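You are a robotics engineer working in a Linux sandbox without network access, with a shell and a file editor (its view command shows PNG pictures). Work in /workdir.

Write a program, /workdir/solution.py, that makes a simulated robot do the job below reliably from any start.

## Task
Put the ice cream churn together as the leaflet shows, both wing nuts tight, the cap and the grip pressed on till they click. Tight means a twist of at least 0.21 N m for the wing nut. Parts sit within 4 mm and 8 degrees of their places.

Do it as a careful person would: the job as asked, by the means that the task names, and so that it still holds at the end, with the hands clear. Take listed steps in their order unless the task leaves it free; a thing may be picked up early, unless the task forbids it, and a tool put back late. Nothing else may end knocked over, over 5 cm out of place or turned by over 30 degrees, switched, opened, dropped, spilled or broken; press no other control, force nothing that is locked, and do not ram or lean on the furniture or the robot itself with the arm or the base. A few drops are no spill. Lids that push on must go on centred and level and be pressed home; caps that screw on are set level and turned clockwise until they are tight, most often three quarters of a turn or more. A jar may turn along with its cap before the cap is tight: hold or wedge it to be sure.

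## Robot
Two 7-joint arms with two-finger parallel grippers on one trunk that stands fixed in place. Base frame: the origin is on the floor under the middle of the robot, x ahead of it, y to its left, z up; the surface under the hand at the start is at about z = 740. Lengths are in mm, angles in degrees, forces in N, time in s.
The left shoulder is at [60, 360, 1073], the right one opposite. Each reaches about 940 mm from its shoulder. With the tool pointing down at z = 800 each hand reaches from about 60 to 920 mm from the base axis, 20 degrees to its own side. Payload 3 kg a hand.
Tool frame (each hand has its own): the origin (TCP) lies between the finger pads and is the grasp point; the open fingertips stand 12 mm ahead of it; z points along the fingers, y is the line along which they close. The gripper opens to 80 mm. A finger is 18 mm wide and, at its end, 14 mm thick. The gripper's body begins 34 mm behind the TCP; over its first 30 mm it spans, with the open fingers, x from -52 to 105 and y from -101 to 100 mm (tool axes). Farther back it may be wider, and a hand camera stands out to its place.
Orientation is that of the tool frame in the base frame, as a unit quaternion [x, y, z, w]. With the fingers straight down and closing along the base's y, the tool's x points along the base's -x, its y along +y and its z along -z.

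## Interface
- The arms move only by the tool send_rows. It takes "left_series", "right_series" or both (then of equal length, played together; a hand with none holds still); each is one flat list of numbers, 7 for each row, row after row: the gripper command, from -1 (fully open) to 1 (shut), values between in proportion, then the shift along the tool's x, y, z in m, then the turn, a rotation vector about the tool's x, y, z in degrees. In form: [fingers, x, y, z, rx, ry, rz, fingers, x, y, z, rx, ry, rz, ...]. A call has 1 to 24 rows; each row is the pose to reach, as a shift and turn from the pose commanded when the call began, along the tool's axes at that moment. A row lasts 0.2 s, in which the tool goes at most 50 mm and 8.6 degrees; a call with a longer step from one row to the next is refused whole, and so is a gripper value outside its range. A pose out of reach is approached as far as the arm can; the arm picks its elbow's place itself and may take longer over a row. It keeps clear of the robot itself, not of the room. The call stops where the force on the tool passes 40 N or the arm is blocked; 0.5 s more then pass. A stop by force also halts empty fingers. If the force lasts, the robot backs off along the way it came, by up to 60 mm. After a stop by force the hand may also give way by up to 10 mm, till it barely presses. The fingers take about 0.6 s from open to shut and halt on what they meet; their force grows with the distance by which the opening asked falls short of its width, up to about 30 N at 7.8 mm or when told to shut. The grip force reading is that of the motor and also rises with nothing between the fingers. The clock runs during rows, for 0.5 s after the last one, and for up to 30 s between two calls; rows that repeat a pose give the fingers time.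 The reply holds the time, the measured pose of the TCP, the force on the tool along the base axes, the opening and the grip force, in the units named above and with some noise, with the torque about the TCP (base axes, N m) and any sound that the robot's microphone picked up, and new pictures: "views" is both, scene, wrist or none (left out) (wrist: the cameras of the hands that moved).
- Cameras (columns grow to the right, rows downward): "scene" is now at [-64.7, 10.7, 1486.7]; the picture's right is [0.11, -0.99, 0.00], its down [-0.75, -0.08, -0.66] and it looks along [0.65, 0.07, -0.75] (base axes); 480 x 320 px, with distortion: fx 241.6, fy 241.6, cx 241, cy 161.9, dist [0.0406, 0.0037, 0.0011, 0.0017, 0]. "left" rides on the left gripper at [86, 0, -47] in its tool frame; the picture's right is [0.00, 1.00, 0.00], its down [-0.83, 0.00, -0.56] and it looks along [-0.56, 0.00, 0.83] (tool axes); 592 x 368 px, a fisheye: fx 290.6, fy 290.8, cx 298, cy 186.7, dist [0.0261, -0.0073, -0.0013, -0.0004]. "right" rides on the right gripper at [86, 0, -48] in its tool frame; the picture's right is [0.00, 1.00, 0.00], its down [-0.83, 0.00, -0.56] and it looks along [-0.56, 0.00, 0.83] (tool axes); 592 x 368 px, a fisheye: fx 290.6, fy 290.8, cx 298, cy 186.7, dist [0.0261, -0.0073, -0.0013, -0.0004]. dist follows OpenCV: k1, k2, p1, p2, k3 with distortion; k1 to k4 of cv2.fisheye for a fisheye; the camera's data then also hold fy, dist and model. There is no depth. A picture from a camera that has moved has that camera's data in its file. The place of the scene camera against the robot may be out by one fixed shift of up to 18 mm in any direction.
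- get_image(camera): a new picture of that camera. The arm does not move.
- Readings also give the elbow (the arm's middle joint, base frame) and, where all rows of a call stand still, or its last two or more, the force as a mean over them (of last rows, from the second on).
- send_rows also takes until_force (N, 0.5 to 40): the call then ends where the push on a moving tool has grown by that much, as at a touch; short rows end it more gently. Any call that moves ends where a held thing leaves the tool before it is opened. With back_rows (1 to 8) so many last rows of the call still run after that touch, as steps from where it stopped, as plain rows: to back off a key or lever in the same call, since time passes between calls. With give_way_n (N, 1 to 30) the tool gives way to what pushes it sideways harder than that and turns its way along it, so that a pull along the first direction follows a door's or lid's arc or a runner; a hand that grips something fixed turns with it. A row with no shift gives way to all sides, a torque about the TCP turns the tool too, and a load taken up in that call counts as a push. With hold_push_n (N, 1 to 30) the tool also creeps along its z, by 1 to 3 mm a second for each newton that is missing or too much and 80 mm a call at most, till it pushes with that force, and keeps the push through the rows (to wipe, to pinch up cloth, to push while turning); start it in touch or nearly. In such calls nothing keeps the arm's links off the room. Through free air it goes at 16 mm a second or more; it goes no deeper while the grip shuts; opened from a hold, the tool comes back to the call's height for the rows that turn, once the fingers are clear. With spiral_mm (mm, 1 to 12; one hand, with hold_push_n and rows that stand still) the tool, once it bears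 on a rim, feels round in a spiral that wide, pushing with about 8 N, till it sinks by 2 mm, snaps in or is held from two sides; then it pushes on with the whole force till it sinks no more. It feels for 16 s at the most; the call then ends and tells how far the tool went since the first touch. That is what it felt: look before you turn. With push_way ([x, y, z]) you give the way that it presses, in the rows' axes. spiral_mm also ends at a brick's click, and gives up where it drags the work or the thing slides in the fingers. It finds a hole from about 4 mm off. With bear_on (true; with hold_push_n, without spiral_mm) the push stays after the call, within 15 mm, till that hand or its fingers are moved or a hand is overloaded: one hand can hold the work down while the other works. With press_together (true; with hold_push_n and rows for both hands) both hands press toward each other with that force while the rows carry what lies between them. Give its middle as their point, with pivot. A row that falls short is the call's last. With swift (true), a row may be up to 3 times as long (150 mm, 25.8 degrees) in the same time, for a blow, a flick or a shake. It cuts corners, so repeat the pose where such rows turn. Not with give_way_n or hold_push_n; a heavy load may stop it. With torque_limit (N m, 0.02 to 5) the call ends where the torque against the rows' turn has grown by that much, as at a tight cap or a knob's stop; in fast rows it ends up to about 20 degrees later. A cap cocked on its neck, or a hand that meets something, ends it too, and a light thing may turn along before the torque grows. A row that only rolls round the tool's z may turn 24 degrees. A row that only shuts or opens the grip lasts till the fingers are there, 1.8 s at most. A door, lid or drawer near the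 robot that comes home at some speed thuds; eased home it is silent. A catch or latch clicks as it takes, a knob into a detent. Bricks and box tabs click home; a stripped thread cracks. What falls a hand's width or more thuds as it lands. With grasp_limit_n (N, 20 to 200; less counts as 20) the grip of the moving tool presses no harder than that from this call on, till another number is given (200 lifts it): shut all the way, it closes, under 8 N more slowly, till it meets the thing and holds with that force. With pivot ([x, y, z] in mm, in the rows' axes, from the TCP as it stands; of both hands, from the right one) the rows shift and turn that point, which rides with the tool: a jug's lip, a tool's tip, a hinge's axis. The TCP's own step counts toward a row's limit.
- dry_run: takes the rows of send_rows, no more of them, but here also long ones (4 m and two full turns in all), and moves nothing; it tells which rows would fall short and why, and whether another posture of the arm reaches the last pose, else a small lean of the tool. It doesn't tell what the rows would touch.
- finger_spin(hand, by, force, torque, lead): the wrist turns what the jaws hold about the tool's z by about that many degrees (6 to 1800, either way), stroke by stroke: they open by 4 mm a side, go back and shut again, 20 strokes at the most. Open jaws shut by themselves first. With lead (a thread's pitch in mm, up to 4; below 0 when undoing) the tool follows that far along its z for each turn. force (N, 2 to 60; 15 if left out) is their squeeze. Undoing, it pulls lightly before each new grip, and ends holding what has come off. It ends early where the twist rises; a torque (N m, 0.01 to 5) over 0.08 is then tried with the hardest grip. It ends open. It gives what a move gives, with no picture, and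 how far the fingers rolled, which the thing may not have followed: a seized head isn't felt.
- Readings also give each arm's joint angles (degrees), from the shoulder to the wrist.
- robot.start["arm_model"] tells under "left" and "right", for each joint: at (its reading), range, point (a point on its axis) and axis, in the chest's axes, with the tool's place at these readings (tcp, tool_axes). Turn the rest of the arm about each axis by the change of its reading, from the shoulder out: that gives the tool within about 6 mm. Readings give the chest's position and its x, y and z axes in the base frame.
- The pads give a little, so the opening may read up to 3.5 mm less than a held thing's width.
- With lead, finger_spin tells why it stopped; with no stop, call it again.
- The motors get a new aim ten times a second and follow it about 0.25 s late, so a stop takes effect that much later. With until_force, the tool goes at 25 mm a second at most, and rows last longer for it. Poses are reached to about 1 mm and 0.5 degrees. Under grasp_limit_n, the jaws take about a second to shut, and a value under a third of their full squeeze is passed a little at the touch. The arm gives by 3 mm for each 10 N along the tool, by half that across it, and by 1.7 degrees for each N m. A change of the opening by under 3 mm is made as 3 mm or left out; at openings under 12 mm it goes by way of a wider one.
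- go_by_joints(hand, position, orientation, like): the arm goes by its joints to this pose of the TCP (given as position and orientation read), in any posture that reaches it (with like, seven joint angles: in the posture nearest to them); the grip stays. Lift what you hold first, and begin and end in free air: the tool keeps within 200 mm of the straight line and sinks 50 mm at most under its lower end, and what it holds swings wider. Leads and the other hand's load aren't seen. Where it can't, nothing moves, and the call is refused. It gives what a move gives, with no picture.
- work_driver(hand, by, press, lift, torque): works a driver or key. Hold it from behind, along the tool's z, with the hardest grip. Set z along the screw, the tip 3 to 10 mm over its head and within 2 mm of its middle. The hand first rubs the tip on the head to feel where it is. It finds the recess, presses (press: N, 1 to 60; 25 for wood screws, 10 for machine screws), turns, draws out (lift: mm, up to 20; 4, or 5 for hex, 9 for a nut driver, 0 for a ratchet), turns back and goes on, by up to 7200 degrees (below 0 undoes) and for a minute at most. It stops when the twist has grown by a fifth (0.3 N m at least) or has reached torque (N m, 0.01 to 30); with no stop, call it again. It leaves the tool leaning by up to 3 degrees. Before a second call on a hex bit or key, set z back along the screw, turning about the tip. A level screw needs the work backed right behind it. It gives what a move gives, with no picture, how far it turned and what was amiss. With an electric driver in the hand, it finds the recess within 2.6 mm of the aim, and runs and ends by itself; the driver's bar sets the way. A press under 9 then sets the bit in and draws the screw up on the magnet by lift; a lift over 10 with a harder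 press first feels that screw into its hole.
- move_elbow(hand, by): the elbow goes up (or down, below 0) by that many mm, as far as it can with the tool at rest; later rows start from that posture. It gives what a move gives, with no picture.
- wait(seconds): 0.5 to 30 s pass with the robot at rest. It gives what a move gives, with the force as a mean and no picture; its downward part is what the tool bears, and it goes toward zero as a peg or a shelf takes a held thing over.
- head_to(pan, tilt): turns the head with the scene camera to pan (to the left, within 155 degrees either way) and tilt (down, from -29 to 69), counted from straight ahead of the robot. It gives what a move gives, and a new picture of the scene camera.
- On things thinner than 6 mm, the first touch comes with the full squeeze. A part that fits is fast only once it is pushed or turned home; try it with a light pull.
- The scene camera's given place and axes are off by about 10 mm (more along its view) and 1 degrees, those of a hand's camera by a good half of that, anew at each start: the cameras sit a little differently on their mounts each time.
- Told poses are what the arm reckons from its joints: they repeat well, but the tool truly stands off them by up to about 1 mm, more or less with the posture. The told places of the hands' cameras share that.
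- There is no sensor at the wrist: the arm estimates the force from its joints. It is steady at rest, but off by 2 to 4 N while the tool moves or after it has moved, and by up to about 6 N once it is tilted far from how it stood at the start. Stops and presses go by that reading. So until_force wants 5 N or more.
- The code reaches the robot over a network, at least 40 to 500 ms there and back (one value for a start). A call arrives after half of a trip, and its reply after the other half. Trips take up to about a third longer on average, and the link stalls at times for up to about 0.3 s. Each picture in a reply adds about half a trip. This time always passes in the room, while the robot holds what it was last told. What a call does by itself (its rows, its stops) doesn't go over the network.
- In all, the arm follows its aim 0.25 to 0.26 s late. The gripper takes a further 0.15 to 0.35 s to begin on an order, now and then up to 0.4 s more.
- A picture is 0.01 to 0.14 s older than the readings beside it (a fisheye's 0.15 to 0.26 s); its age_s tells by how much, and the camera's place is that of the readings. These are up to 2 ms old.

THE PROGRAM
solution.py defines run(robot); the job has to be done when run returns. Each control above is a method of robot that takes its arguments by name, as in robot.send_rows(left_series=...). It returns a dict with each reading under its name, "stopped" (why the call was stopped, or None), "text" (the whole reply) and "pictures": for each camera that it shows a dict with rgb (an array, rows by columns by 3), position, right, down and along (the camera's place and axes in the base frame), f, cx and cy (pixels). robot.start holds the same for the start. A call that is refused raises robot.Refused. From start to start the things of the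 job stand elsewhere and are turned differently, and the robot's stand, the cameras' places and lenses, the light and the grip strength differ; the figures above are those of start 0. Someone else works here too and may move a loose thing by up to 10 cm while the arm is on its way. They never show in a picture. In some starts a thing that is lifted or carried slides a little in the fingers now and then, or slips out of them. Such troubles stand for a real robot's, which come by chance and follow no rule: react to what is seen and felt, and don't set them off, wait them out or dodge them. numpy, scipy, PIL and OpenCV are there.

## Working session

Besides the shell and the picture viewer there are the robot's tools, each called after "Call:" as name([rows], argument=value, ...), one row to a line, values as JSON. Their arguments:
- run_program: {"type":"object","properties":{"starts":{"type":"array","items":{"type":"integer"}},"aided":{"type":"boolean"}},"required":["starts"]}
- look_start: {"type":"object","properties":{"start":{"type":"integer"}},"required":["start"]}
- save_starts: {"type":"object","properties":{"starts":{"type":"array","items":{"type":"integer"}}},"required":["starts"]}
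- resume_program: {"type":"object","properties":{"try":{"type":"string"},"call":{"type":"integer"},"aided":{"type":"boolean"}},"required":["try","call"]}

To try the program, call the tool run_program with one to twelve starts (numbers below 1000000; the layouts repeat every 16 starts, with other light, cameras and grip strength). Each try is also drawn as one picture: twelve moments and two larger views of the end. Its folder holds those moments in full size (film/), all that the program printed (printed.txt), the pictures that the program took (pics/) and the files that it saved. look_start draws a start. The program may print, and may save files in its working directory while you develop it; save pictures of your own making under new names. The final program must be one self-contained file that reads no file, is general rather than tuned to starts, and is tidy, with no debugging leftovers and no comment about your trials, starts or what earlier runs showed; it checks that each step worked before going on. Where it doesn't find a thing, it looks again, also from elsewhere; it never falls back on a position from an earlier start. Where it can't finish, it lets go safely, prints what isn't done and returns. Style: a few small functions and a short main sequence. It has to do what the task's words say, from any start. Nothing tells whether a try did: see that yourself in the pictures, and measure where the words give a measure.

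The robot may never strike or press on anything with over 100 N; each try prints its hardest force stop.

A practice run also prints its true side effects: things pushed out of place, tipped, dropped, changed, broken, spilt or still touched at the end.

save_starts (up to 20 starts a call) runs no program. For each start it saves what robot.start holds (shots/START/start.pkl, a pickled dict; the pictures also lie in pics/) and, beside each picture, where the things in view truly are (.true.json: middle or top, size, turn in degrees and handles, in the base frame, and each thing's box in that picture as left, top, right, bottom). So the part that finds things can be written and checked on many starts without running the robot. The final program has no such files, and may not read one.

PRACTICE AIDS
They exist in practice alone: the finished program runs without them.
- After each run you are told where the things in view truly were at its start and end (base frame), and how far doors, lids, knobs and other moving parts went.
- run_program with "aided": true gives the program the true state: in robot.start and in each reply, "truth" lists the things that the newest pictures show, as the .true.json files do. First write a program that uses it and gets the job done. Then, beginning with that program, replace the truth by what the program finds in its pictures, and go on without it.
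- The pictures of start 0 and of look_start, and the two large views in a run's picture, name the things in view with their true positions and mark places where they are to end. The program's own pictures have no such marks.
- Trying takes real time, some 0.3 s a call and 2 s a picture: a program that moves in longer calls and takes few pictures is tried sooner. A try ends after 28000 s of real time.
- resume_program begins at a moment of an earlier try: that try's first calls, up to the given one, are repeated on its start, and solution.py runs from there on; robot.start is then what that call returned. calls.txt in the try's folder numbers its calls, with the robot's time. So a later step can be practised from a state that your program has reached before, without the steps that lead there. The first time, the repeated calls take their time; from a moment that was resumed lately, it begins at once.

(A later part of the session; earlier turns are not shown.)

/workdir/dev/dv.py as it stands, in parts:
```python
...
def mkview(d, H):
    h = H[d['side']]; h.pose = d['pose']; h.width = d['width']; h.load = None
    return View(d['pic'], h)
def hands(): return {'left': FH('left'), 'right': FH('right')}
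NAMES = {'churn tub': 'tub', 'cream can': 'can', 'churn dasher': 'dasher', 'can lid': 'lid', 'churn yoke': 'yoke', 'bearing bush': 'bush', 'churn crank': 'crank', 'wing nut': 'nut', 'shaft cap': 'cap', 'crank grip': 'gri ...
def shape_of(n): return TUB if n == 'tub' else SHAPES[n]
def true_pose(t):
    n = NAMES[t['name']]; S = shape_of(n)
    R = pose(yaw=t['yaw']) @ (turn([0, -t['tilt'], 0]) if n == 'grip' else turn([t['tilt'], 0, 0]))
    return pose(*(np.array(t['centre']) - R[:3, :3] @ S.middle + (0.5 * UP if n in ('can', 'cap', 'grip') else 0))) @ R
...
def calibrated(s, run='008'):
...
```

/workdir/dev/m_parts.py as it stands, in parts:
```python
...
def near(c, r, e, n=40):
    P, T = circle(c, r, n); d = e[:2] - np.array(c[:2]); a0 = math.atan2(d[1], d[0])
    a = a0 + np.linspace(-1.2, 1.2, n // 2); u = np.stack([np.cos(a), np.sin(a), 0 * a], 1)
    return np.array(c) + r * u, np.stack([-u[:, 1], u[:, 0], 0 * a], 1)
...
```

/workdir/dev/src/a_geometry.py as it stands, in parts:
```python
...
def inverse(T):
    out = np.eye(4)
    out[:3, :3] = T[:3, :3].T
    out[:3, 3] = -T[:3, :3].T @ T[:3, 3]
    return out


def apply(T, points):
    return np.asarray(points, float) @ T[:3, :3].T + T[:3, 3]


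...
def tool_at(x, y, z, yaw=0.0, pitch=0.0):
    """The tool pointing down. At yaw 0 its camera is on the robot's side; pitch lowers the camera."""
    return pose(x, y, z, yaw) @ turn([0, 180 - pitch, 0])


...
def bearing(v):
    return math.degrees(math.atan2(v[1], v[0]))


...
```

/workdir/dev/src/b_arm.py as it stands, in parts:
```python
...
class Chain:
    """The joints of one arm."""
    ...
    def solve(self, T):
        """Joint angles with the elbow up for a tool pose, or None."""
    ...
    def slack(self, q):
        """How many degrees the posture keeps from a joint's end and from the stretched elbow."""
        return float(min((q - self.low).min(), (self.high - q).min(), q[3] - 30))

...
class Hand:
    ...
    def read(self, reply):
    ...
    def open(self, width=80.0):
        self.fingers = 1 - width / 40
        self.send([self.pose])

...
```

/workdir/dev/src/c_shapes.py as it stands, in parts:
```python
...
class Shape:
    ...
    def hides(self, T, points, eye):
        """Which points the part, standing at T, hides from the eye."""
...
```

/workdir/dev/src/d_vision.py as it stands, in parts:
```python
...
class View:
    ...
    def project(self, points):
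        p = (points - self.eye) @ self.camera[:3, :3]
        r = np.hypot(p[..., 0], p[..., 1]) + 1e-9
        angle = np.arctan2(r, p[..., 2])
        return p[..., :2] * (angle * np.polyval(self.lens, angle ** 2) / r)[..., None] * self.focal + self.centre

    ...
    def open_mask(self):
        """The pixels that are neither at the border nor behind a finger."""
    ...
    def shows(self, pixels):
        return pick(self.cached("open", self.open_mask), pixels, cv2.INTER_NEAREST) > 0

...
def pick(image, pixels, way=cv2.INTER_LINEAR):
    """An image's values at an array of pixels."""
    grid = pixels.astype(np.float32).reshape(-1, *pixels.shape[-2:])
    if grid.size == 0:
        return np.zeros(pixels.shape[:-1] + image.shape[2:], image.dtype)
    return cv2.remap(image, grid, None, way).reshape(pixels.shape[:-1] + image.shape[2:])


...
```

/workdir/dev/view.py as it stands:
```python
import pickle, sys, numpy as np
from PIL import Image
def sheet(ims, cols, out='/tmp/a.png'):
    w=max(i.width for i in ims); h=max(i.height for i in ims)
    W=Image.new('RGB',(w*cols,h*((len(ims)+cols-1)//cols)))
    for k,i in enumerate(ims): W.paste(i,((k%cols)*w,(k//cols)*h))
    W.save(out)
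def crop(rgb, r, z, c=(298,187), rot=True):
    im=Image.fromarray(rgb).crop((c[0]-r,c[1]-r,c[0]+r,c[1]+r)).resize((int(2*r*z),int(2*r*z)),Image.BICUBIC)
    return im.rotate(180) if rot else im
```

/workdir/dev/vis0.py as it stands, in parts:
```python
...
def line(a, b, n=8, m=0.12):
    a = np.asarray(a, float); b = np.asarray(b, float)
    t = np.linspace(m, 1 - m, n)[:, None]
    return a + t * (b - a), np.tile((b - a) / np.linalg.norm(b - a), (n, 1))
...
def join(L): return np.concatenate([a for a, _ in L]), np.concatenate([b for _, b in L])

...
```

View /tmp/a.png

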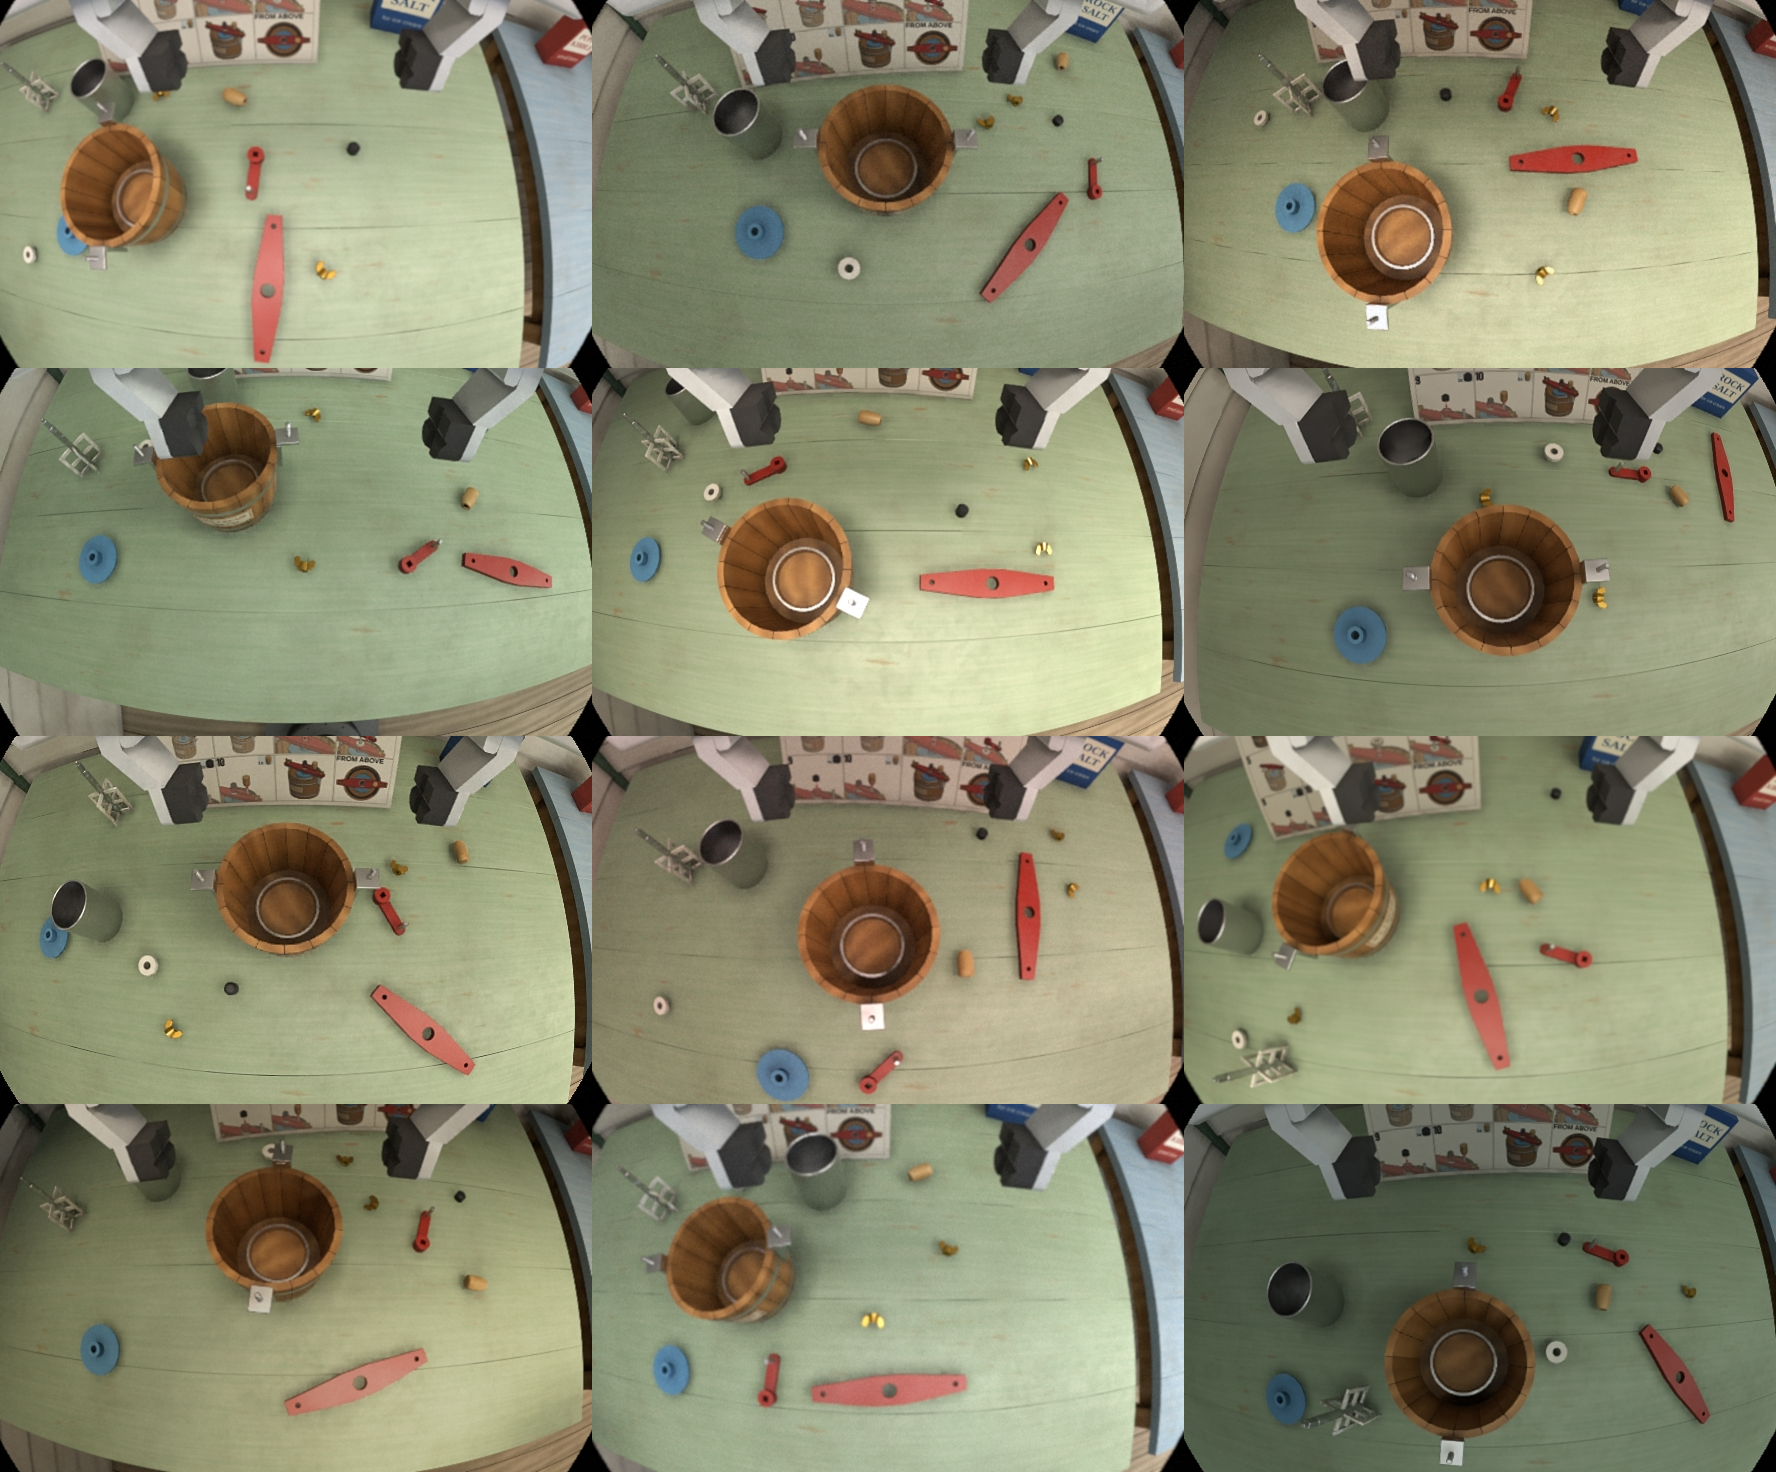

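```bash
cd /workdir/dev; cat > t1.py <<'E'
from dv import *
import matplotlib; matplotlib.use('Agg'); import matplotlib.pyplot as plt
D={}; store={}
for s in range(12):
    o, H, over, cal, T0, res = calibrated(s)
    store[s]={k:h.mount for k,h in H.items()}
    print(s,[round(r[1],2) for r in res],end=' ')
    items=[(NAMES[t['name']],true_pose(t)) for t in o['truth'] if t['name'] in NAMES]
    for v in over:
        L=np.log(cv2.GaussianBlur(v.rgb.astype(np.float32),(0,0),0.8)+6)
        ab=np.dstack([L[...,0]-L[...,1],L[...,2]-L[...,1]])
        g=np.array([(x,y,740.) for x in range(350,800,15) for y in range(-450,560,15)])
        px=v.project(g); ok=v.shows(px)
        ab=ab-np.median(pick(ab,px[ok]),0)
        lum=L.mean(2); bg=cv2.medianBlur((lum*40).astype(np.uint8),61)/40
        F=np.dstack([ab,lum-bg]).astype(np.float32)
        D.setdefault('table',[]).append(pick(F,px[ok][::20]))
        for n,T in items:
            S=shape_of(n); P=apply(T,S.cloud[:60])
            if n=='can': P=apply(T,np.c_[np.random.uniform(-22,22,(60,2)),np.full(60,104)])
            for m,U in items:
                if U is not T and len(P): P=P[~shape_of(m).hides(U,P,v.eye)]
            if not len(P): continue
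            px=v.project(P); px=px[v.shows(px)]
            if len(px): D.setdefault(n,[]).append(pick(F,px))
pickle.dump(store,open('mounts.pkl','wb'))
fig,ax=plt.subplots(4,6,figsize=(18,12))
for i,(n,d) in enumerate(D.items()):
    d=np.concatenate(d)
    a=ax[(i//6)*2,i%6]; a.plot(d[:,0],d[:,1],'.',ms=1); a.set_title(n+' a,b'); a.set_xlim(-.8,1.6); a.set_ylim(-1.2,1); a.grid()
    a=ax[(i//6)*2+1,i%6]; a.plot(d[:,0],d[:,2],'.',ms=1); a.set_title(n+' a,l'); a.set_xlim(-.8,1.6); a.set_ylim(-1.8,1); a.grid()
plt.tight_layout(); plt.savefig('/tmp/a.png',dpi=85)
E
python3 t1.py
```

```text
Traceback (most recent call last):
  File "/workdir/dev/t1.py", line 2, in <module>
    import matplotlib; matplotlib.use('Agg'); import matplotlib.pyplot as plt
    ^^^^^^^^^^^^^^^^^
ModuleNotFoundError: No module named 'matplotlib'
```

View /tmp/a.png

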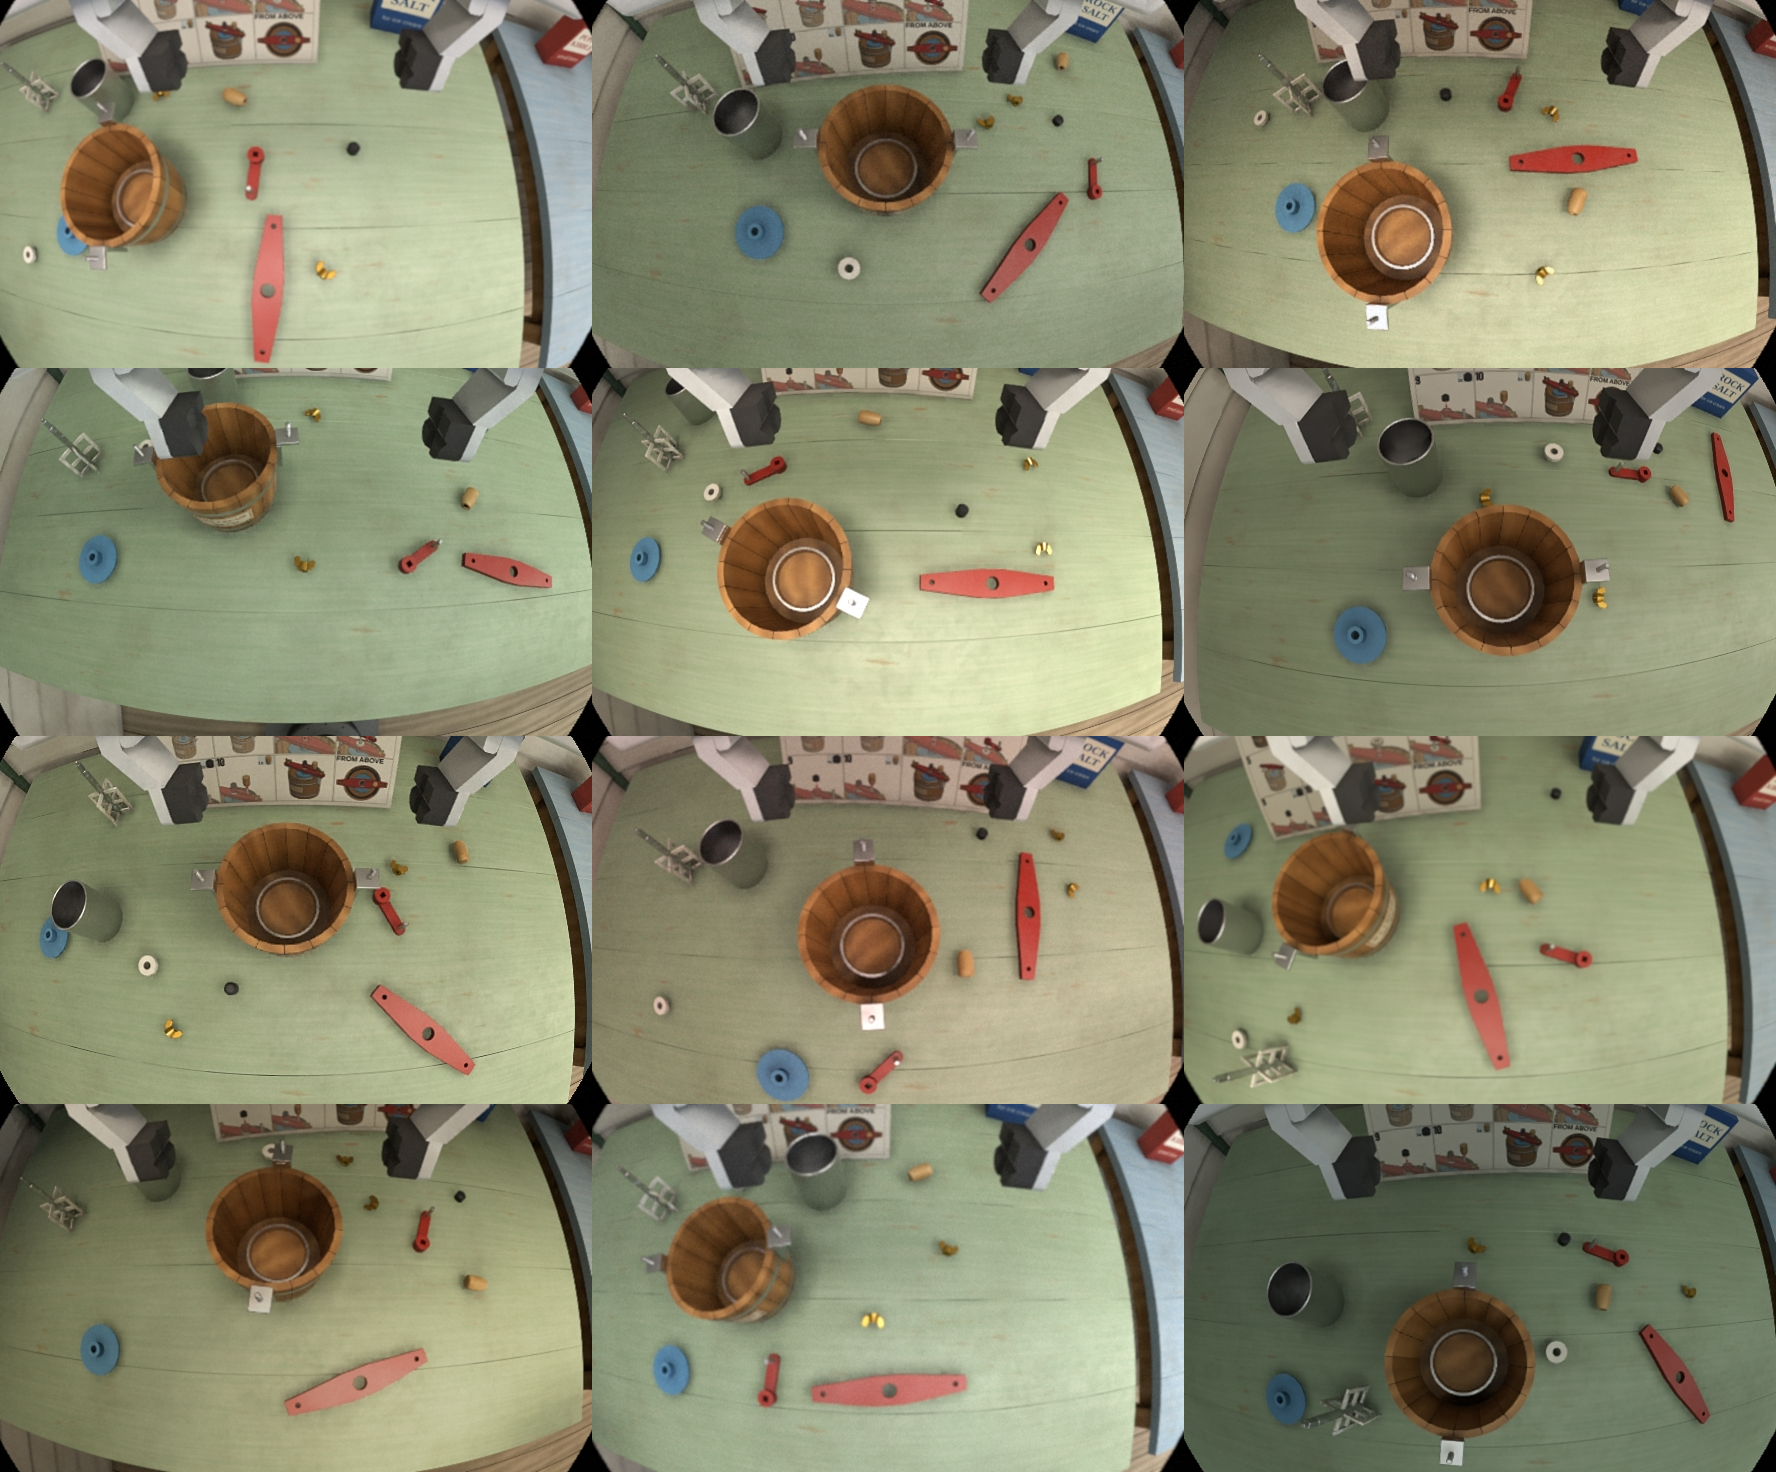

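```bash
cd /workdir/dev; python3 - <<'E'
s=open('t1.py').read()
s=s.replace("import matplotlib; matplotlib.use('Agg'); import matplotlib.pyplot as plt\n","")
s=s[:s.index('fig,ax=')]+'''
def plot(x,y,title,ylim):
    im=np.full((250,250,3),255,np.uint8)
    X=lambda v:((v+.6)/2.2*250); Y=lambda v:(250-(v-ylim[0])/(ylim[1]-ylim[0])*250)
    for g in np.arange(-2,2.1,.5):
        c=(255,0,0) if g==0 else (200,200,200)
        cv2.line(im,(int(X(g)),0),(int(X(g)),250),c); cv2.line(im,(0,int(Y(g))),(250,int(Y(g))),c)
    im[np.clip(Y(y),0,249).astype(int),np.clip(X(x),0,249).astype(int)]=0
    cv2.putText(im,title,(3,14),0,.5,(0,0,255)); cv2.rectangle(im,(0,0),(249,249),(0,0,0)); return Image.fromarray(im)
ims=[]
for n,d in D.items():
    d=np.concatenate(d); ims+=[plot(d[:,0],d[:,1],n+' a,b',(-1.1,1.1)),plot(d[:,0],d[:,2],n+' a,l',(-1.6,1))]
sheet(ims,6)
'''
open('t1.py','w').write(s)
E
python3 t1.py
```

```text
0 [0.74, 0.68] 1 [0.72, 0.67] 2 [0.68, 0.68] 3 [0.71, 0.62] 4 [0.7, 0.73] 5 [0.66, 0.67] 6 [0.7, 0.75] 7 [0.69, 0.75] 8 [0.78, 0.58] 9 [0.73, 0.78] 10 [0.61, 0.6] 11 [0.7, 0.75] 
```

View /tmp/a.png

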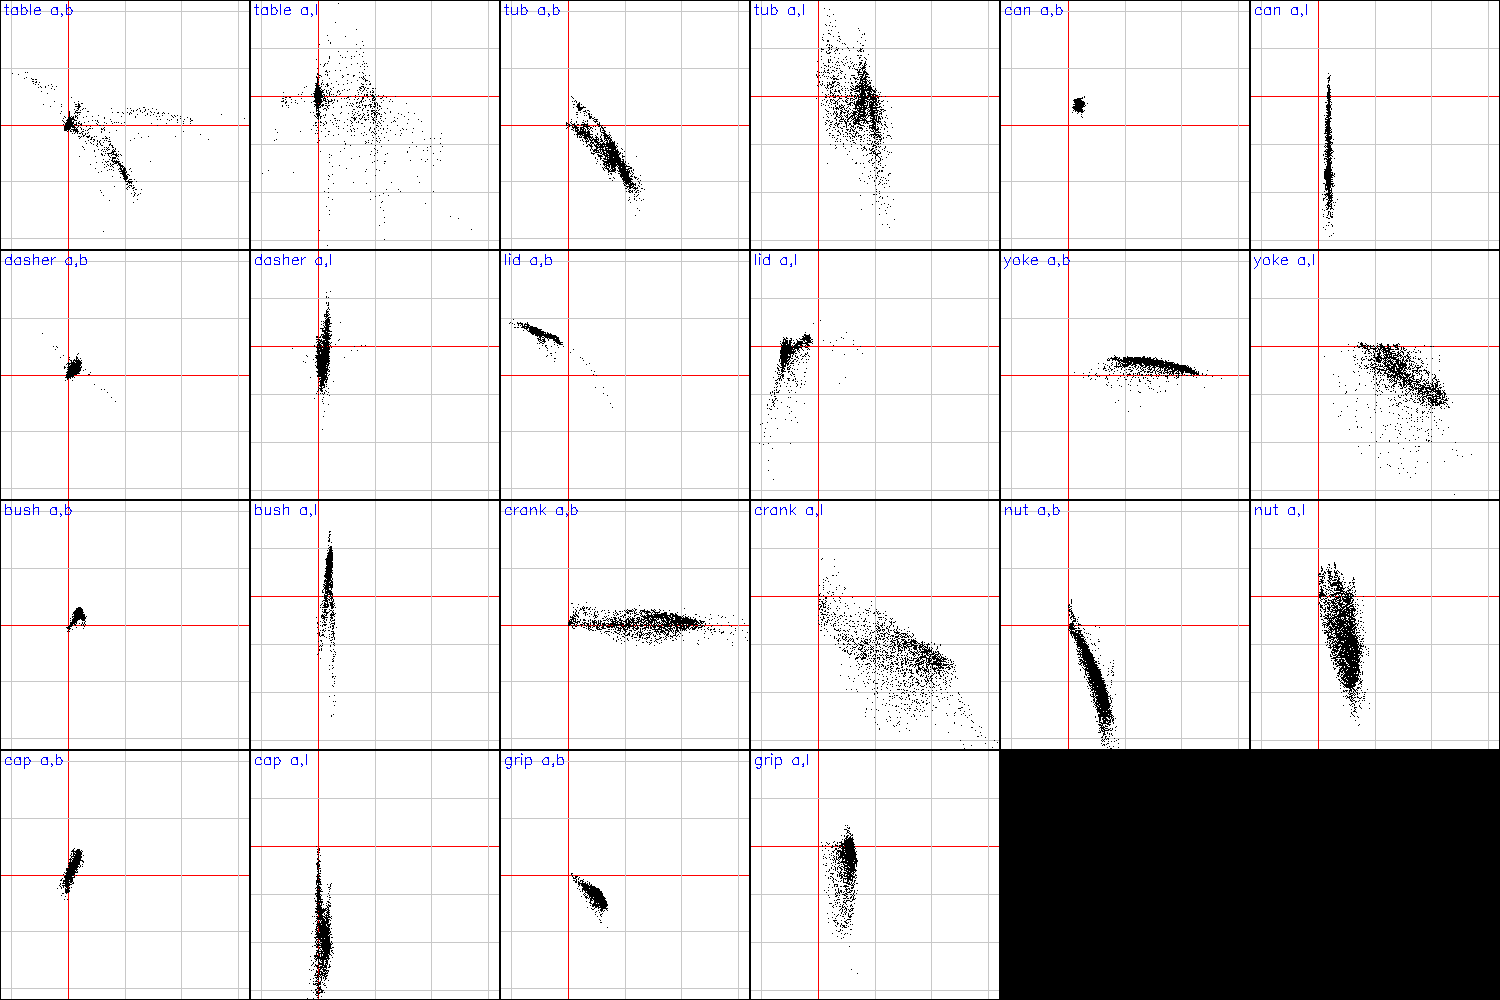

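```bash
cd /workdir/dev; cat > t1.py <<'E'
from dv import *
for s in (0,3,7,8,11):
    o = pickle.load(open(f'/workdir/runs/008_start{s}/over.pkl', 'rb')); H=hands()
    for side in H:
        out=[]
        for d in o['over']+o['cal']:
            if d['side']!=side: continue
            v=mkview(d,H)
            L=np.log(cv2.GaussianBlur(v.rgb.astype(np.float32),(0,0),1.5)+6)
            ab=np.dstack([L[...,0]-L[...,1],L[...,2]-L[...,1]])[v.open_mask()>0]
            h,xe,ye=np.histogram2d(*ab.T,bins=100,range=[[-1,1],[-1,1]]); h=cv2.GaussianBlur(h,(0,0),1); i,j=np.unravel_index(h.argmax(),h.shape)
            m=np.array([xe[i],ye[j]])+.01; near=np.linalg.norm(ab-m,axis=1)<.06
            out.append('%.2f,%.2f(%d%%)'%(*ab[near].mean(0),100*near.mean()))
        print(s,side[0],*out)
import json
for s in range(16):
    st=pickle.load(open(f'/workdir/shots/{s}/start.pkl','rb'))
    tr=[t for f in glob.glob(f'/workdir/shots/{s}/pics/*.true.json') for t in (lambda j: j if isinstance(j,list) else j.get('things',j))(json.load(open(f)))]
    tub=[t for t in tr if t['name']=='churn tub'][0]; T=true_pose(tub); out=[]
    for x in (-95,0,59.5,95):
        p=apply(T,[x,0,190]); r=''
        for side in('left','right'):
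            c=Chain(st,side); q=c.solve(tool_at(*p,bearing(p-c.shoulder)-c.sign*45)); r+=' %3d'%(c.slack(q) if q is not None else -99)
        out.append(r)
    print(s,tub['centre'][:2],tub['yaw'],' |'.join(out))
E
python3 t1.py
```

```text
0 l -0.05,-0.20(72%) -0.04,-0.19(72%) -0.04,-0.19(48%) -0.04,-0.18(46%) -0.05,-0.20(52%) -0.04,-0.19(42%) -0.04,-0.19(60%)
0 r -0.05,-0.20(59%) -0.04,-0.20(69%) -0.05,-0.21(50%) -0.05,-0.20(53%) -0.05,-0.21(55%) -0.05,-0.21(42%) -0.05,-0.20(67%)
3 l -0.10,-0.24(66%) -0.10,-0.23(78%) -0.10,-0.24(50%) -0.09,-0.22(48%) -0.10,-0.25(51%) -0.10,-0.23(47%) -0.10,-0.24(61%)
3 r -0.07,-0.22(63%) -0.07,-0.22(74%) -0.07,-0.23(66%) -0.07,-0.22(69%) -0.07,-0.24(58%) -0.07,-0.24(40%) -0.07,-0.22(75%)
7 l 0.03,-0.22(71%) 0.03,-0.22(71%) 0.03,-0.21(53%) 0.03,-0.21(47%) 0.03,-0.23(55%) 0.03,-0.22(44%) 0.03,-0.22(66%)
7 r -0.06,-0.18(59%) -0.06,-0.18(68%) -0.06,-0.20(49%) -0.06,-0.19(53%) -0.06,-0.20(54%) -0.06,-0.20(41%) -0.06,-0.19(61%)
8 l -0.03,-0.28(68%) -0.03,-0.27(71%) -0.03,-0.27(39%) -0.03,-0.26(41%) -0.04,-0.28(43%) -0.03,-0.27(34%) -0.03,-0.27(48%)
8 r -0.04,-0.25(62%) -0.04,-0.26(69%) -0.05,-0.27(44%) -0.04,-0.26(45%) -0.05,-0.26(46%) -0.05,-0.27(38%) -0.05,-0.26(67%)
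11 l -0.13,-0.23(68%) -0.13,-0.22(70%) -0.13,-0.22(56%) -0.13,-0.22(50%) -0.13,-0.23(56%) -0.13,-0.22(47%) -0.13,-0.22(67%)
11 r -0.09,-0.22(62%) -0.09,-0.22(70%) -0.09,-0.23(52%) -0.09,-0.22(60%) -0.09,-0.22(53%) -0.09,-0.23(43%) -0.09,-0.23(58%)
0 [581.0, 138.0] -175.0   70  13 |  50  52 |  40  66 |  34  70
1 [626.0, 102.0] -90.0   55  16 |  63  49 |  70  61 |  68  66
2 [521.0, 21.0] -177.0   70  66 |  52  57 |  42  47 |  37  42
3 [715.0, 212.0] -85.0   70 -99 |  67 -99 |  61 -99 |  57 -99
4 [560.0, 18.0] -115.0   57  55 |  59  64 |  62  52 |  64  46
5 [560.0, 68.0] -88.0   44  52 |  53  71 |  61  63 |  66  59
6 [624.0, -81.0] -90.0   70  66 |  54  65 |  39  59 |  28  56
7 [560.0, 122.0] -177.0   67  33 |  48  61 |  37  70 |  32  64
8 [620.0, 97.0] -21.0   42  65 |  62  52 |  65  40 |  55  30
9 [650.0, 118.0] 174.0   49 -99 |  67  37 |  54  53 |  46  60
10 [619.0, 113.0] -81.0   50  22 |  61  48 |  69  58 |  68  63
11 [500.0, 122.0] -4.0   21  58 |  37  71 |  48  62 |  55  54
12 [671.0, 53.0] -92.0   70  13 |  64  47 |  56  58 |  50  63
13 [456.0, -152.0] -99.0   55  39 |  69  27 |  62  21 |  54  18
14 [441.0, 109.0] -167.0   42  64 |  29  59 |  21  49 |  18  43
15 [621.0, 193.0] -5.0   35  49 |  55  21 |  68 -99 |  65 -99
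```

```bash
cd /workdir/dev; cat > t1.py <<'E'
from dv import *
c = pickle.load(open('/workdir/runs/004_start13/close.pkl', 'rb'))
st=pickle.load(open('/workdir/shots/13/start.pkl','rb'))
import json
tr={}
for f in glob.glob('/workdir/shots/13/pics/*.true.json'):
    j=json.load(open(f))
    for t in (j if isinstance(j,list) else j['things']):
        if t['name'] in NAMES: tr[(t['name'],tuple(t['centre']))]=t
H=hands(); H['right'].mount=np.array([-0.72,-1.13,-5.48,0.02,-0.18,-0.31])
def told(p):
    T=np.eye(4); T[:3,:3]=np.array([p['right'],p['down'],p['along']]).T; T[:3,3]=p['position']; return T
cam={}
for s in H:
    T=np.eye(4); T[:3,:3]=Rotation.from_quat(st[s+'_orientation']).as_matrix(); T[:3,3]=st[s+'_position']
    cam[s]=inverse(T)@told(st['pictures'][s])
V={}
for k,ps in c.items():
    side='left' if k in('dasher','dasher_b','lid','bush','nut') else 'right'
    V[k]=[mkview(dict(side=side,pic=p,pose=told(p)@inverse(cam[side]),width=80),H) for p in ps]
    print(k,[np.round(v.told[:3,3]).tolist() for v in V[k]][:2], ps[0]['f'])
print(st['pictures']['left']['f'],st['pictures']['right']['f'])
for t in tr.values(): print(t['name'],t['centre'],t['yaw'])
E
python3 t1.py
```

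```text
dasher [[630.0, 300.0, 1002.0], [665.0, 360.0, 1002.0]] 290.6
dasher_b [[521.0, 299.0, 898.0], [562.0, 414.0, 898.0]] 290.6
lid [[447.0, 299.0, 882.0], [384.0, 300.0, 863.0]] 290.6
bush [[421.0, 92.0, 874.0], [396.0, 48.0, 855.0]] 290.6
nut [[651.0, 50.0, 1060.0], [720.0, 78.0, 845.0]] 290.6
crank [[700.0, -339.0, 1024.0], [664.0, -330.0, 867.0]] 290.6
grip [[692.0, -462.0, 870.0], [639.0, -462.0, 852.0]] 290.6
cap [[602.0, -273.0, 865.0], [583.0, -306.0, 849.0]] 290.6
yoke [[481.0, -462.0, 916.0], [482.0, -505.0, 876.0]] 290.6
can [[625.0, -56.0, 1043.0], [560.0, -50.0, 999.0]] 290.6
tub [[456.0, -153.0, 1079.0], [375.0, -153.0, 1062.0]] 290.6
290.6 290.6
churn tub [456.0, -152.0, 822.0] -99.0
cream can [630.0, -49.0, 792.0] -176.0
churn dasher [700.0, 299.0, 824.0] -126.0
can lid [456.0, 299.0, 752.0] 108.0
churn yoke [482.0, -420.0, 746.0] 176.0
bearing bush [431.0, 108.0, 750.0] 36.0
churn crank [737.0, -330.0, 759.0] 100.0
wing nut [753.0, 19.0, 746.0] -146.0
wing nut [556.0, -347.0, 746.0] -97.0
shaft cap [617.0, -247.0, 748.0] -72.0
crank grip [703.0, -461.0, 752.0] 161.0
```

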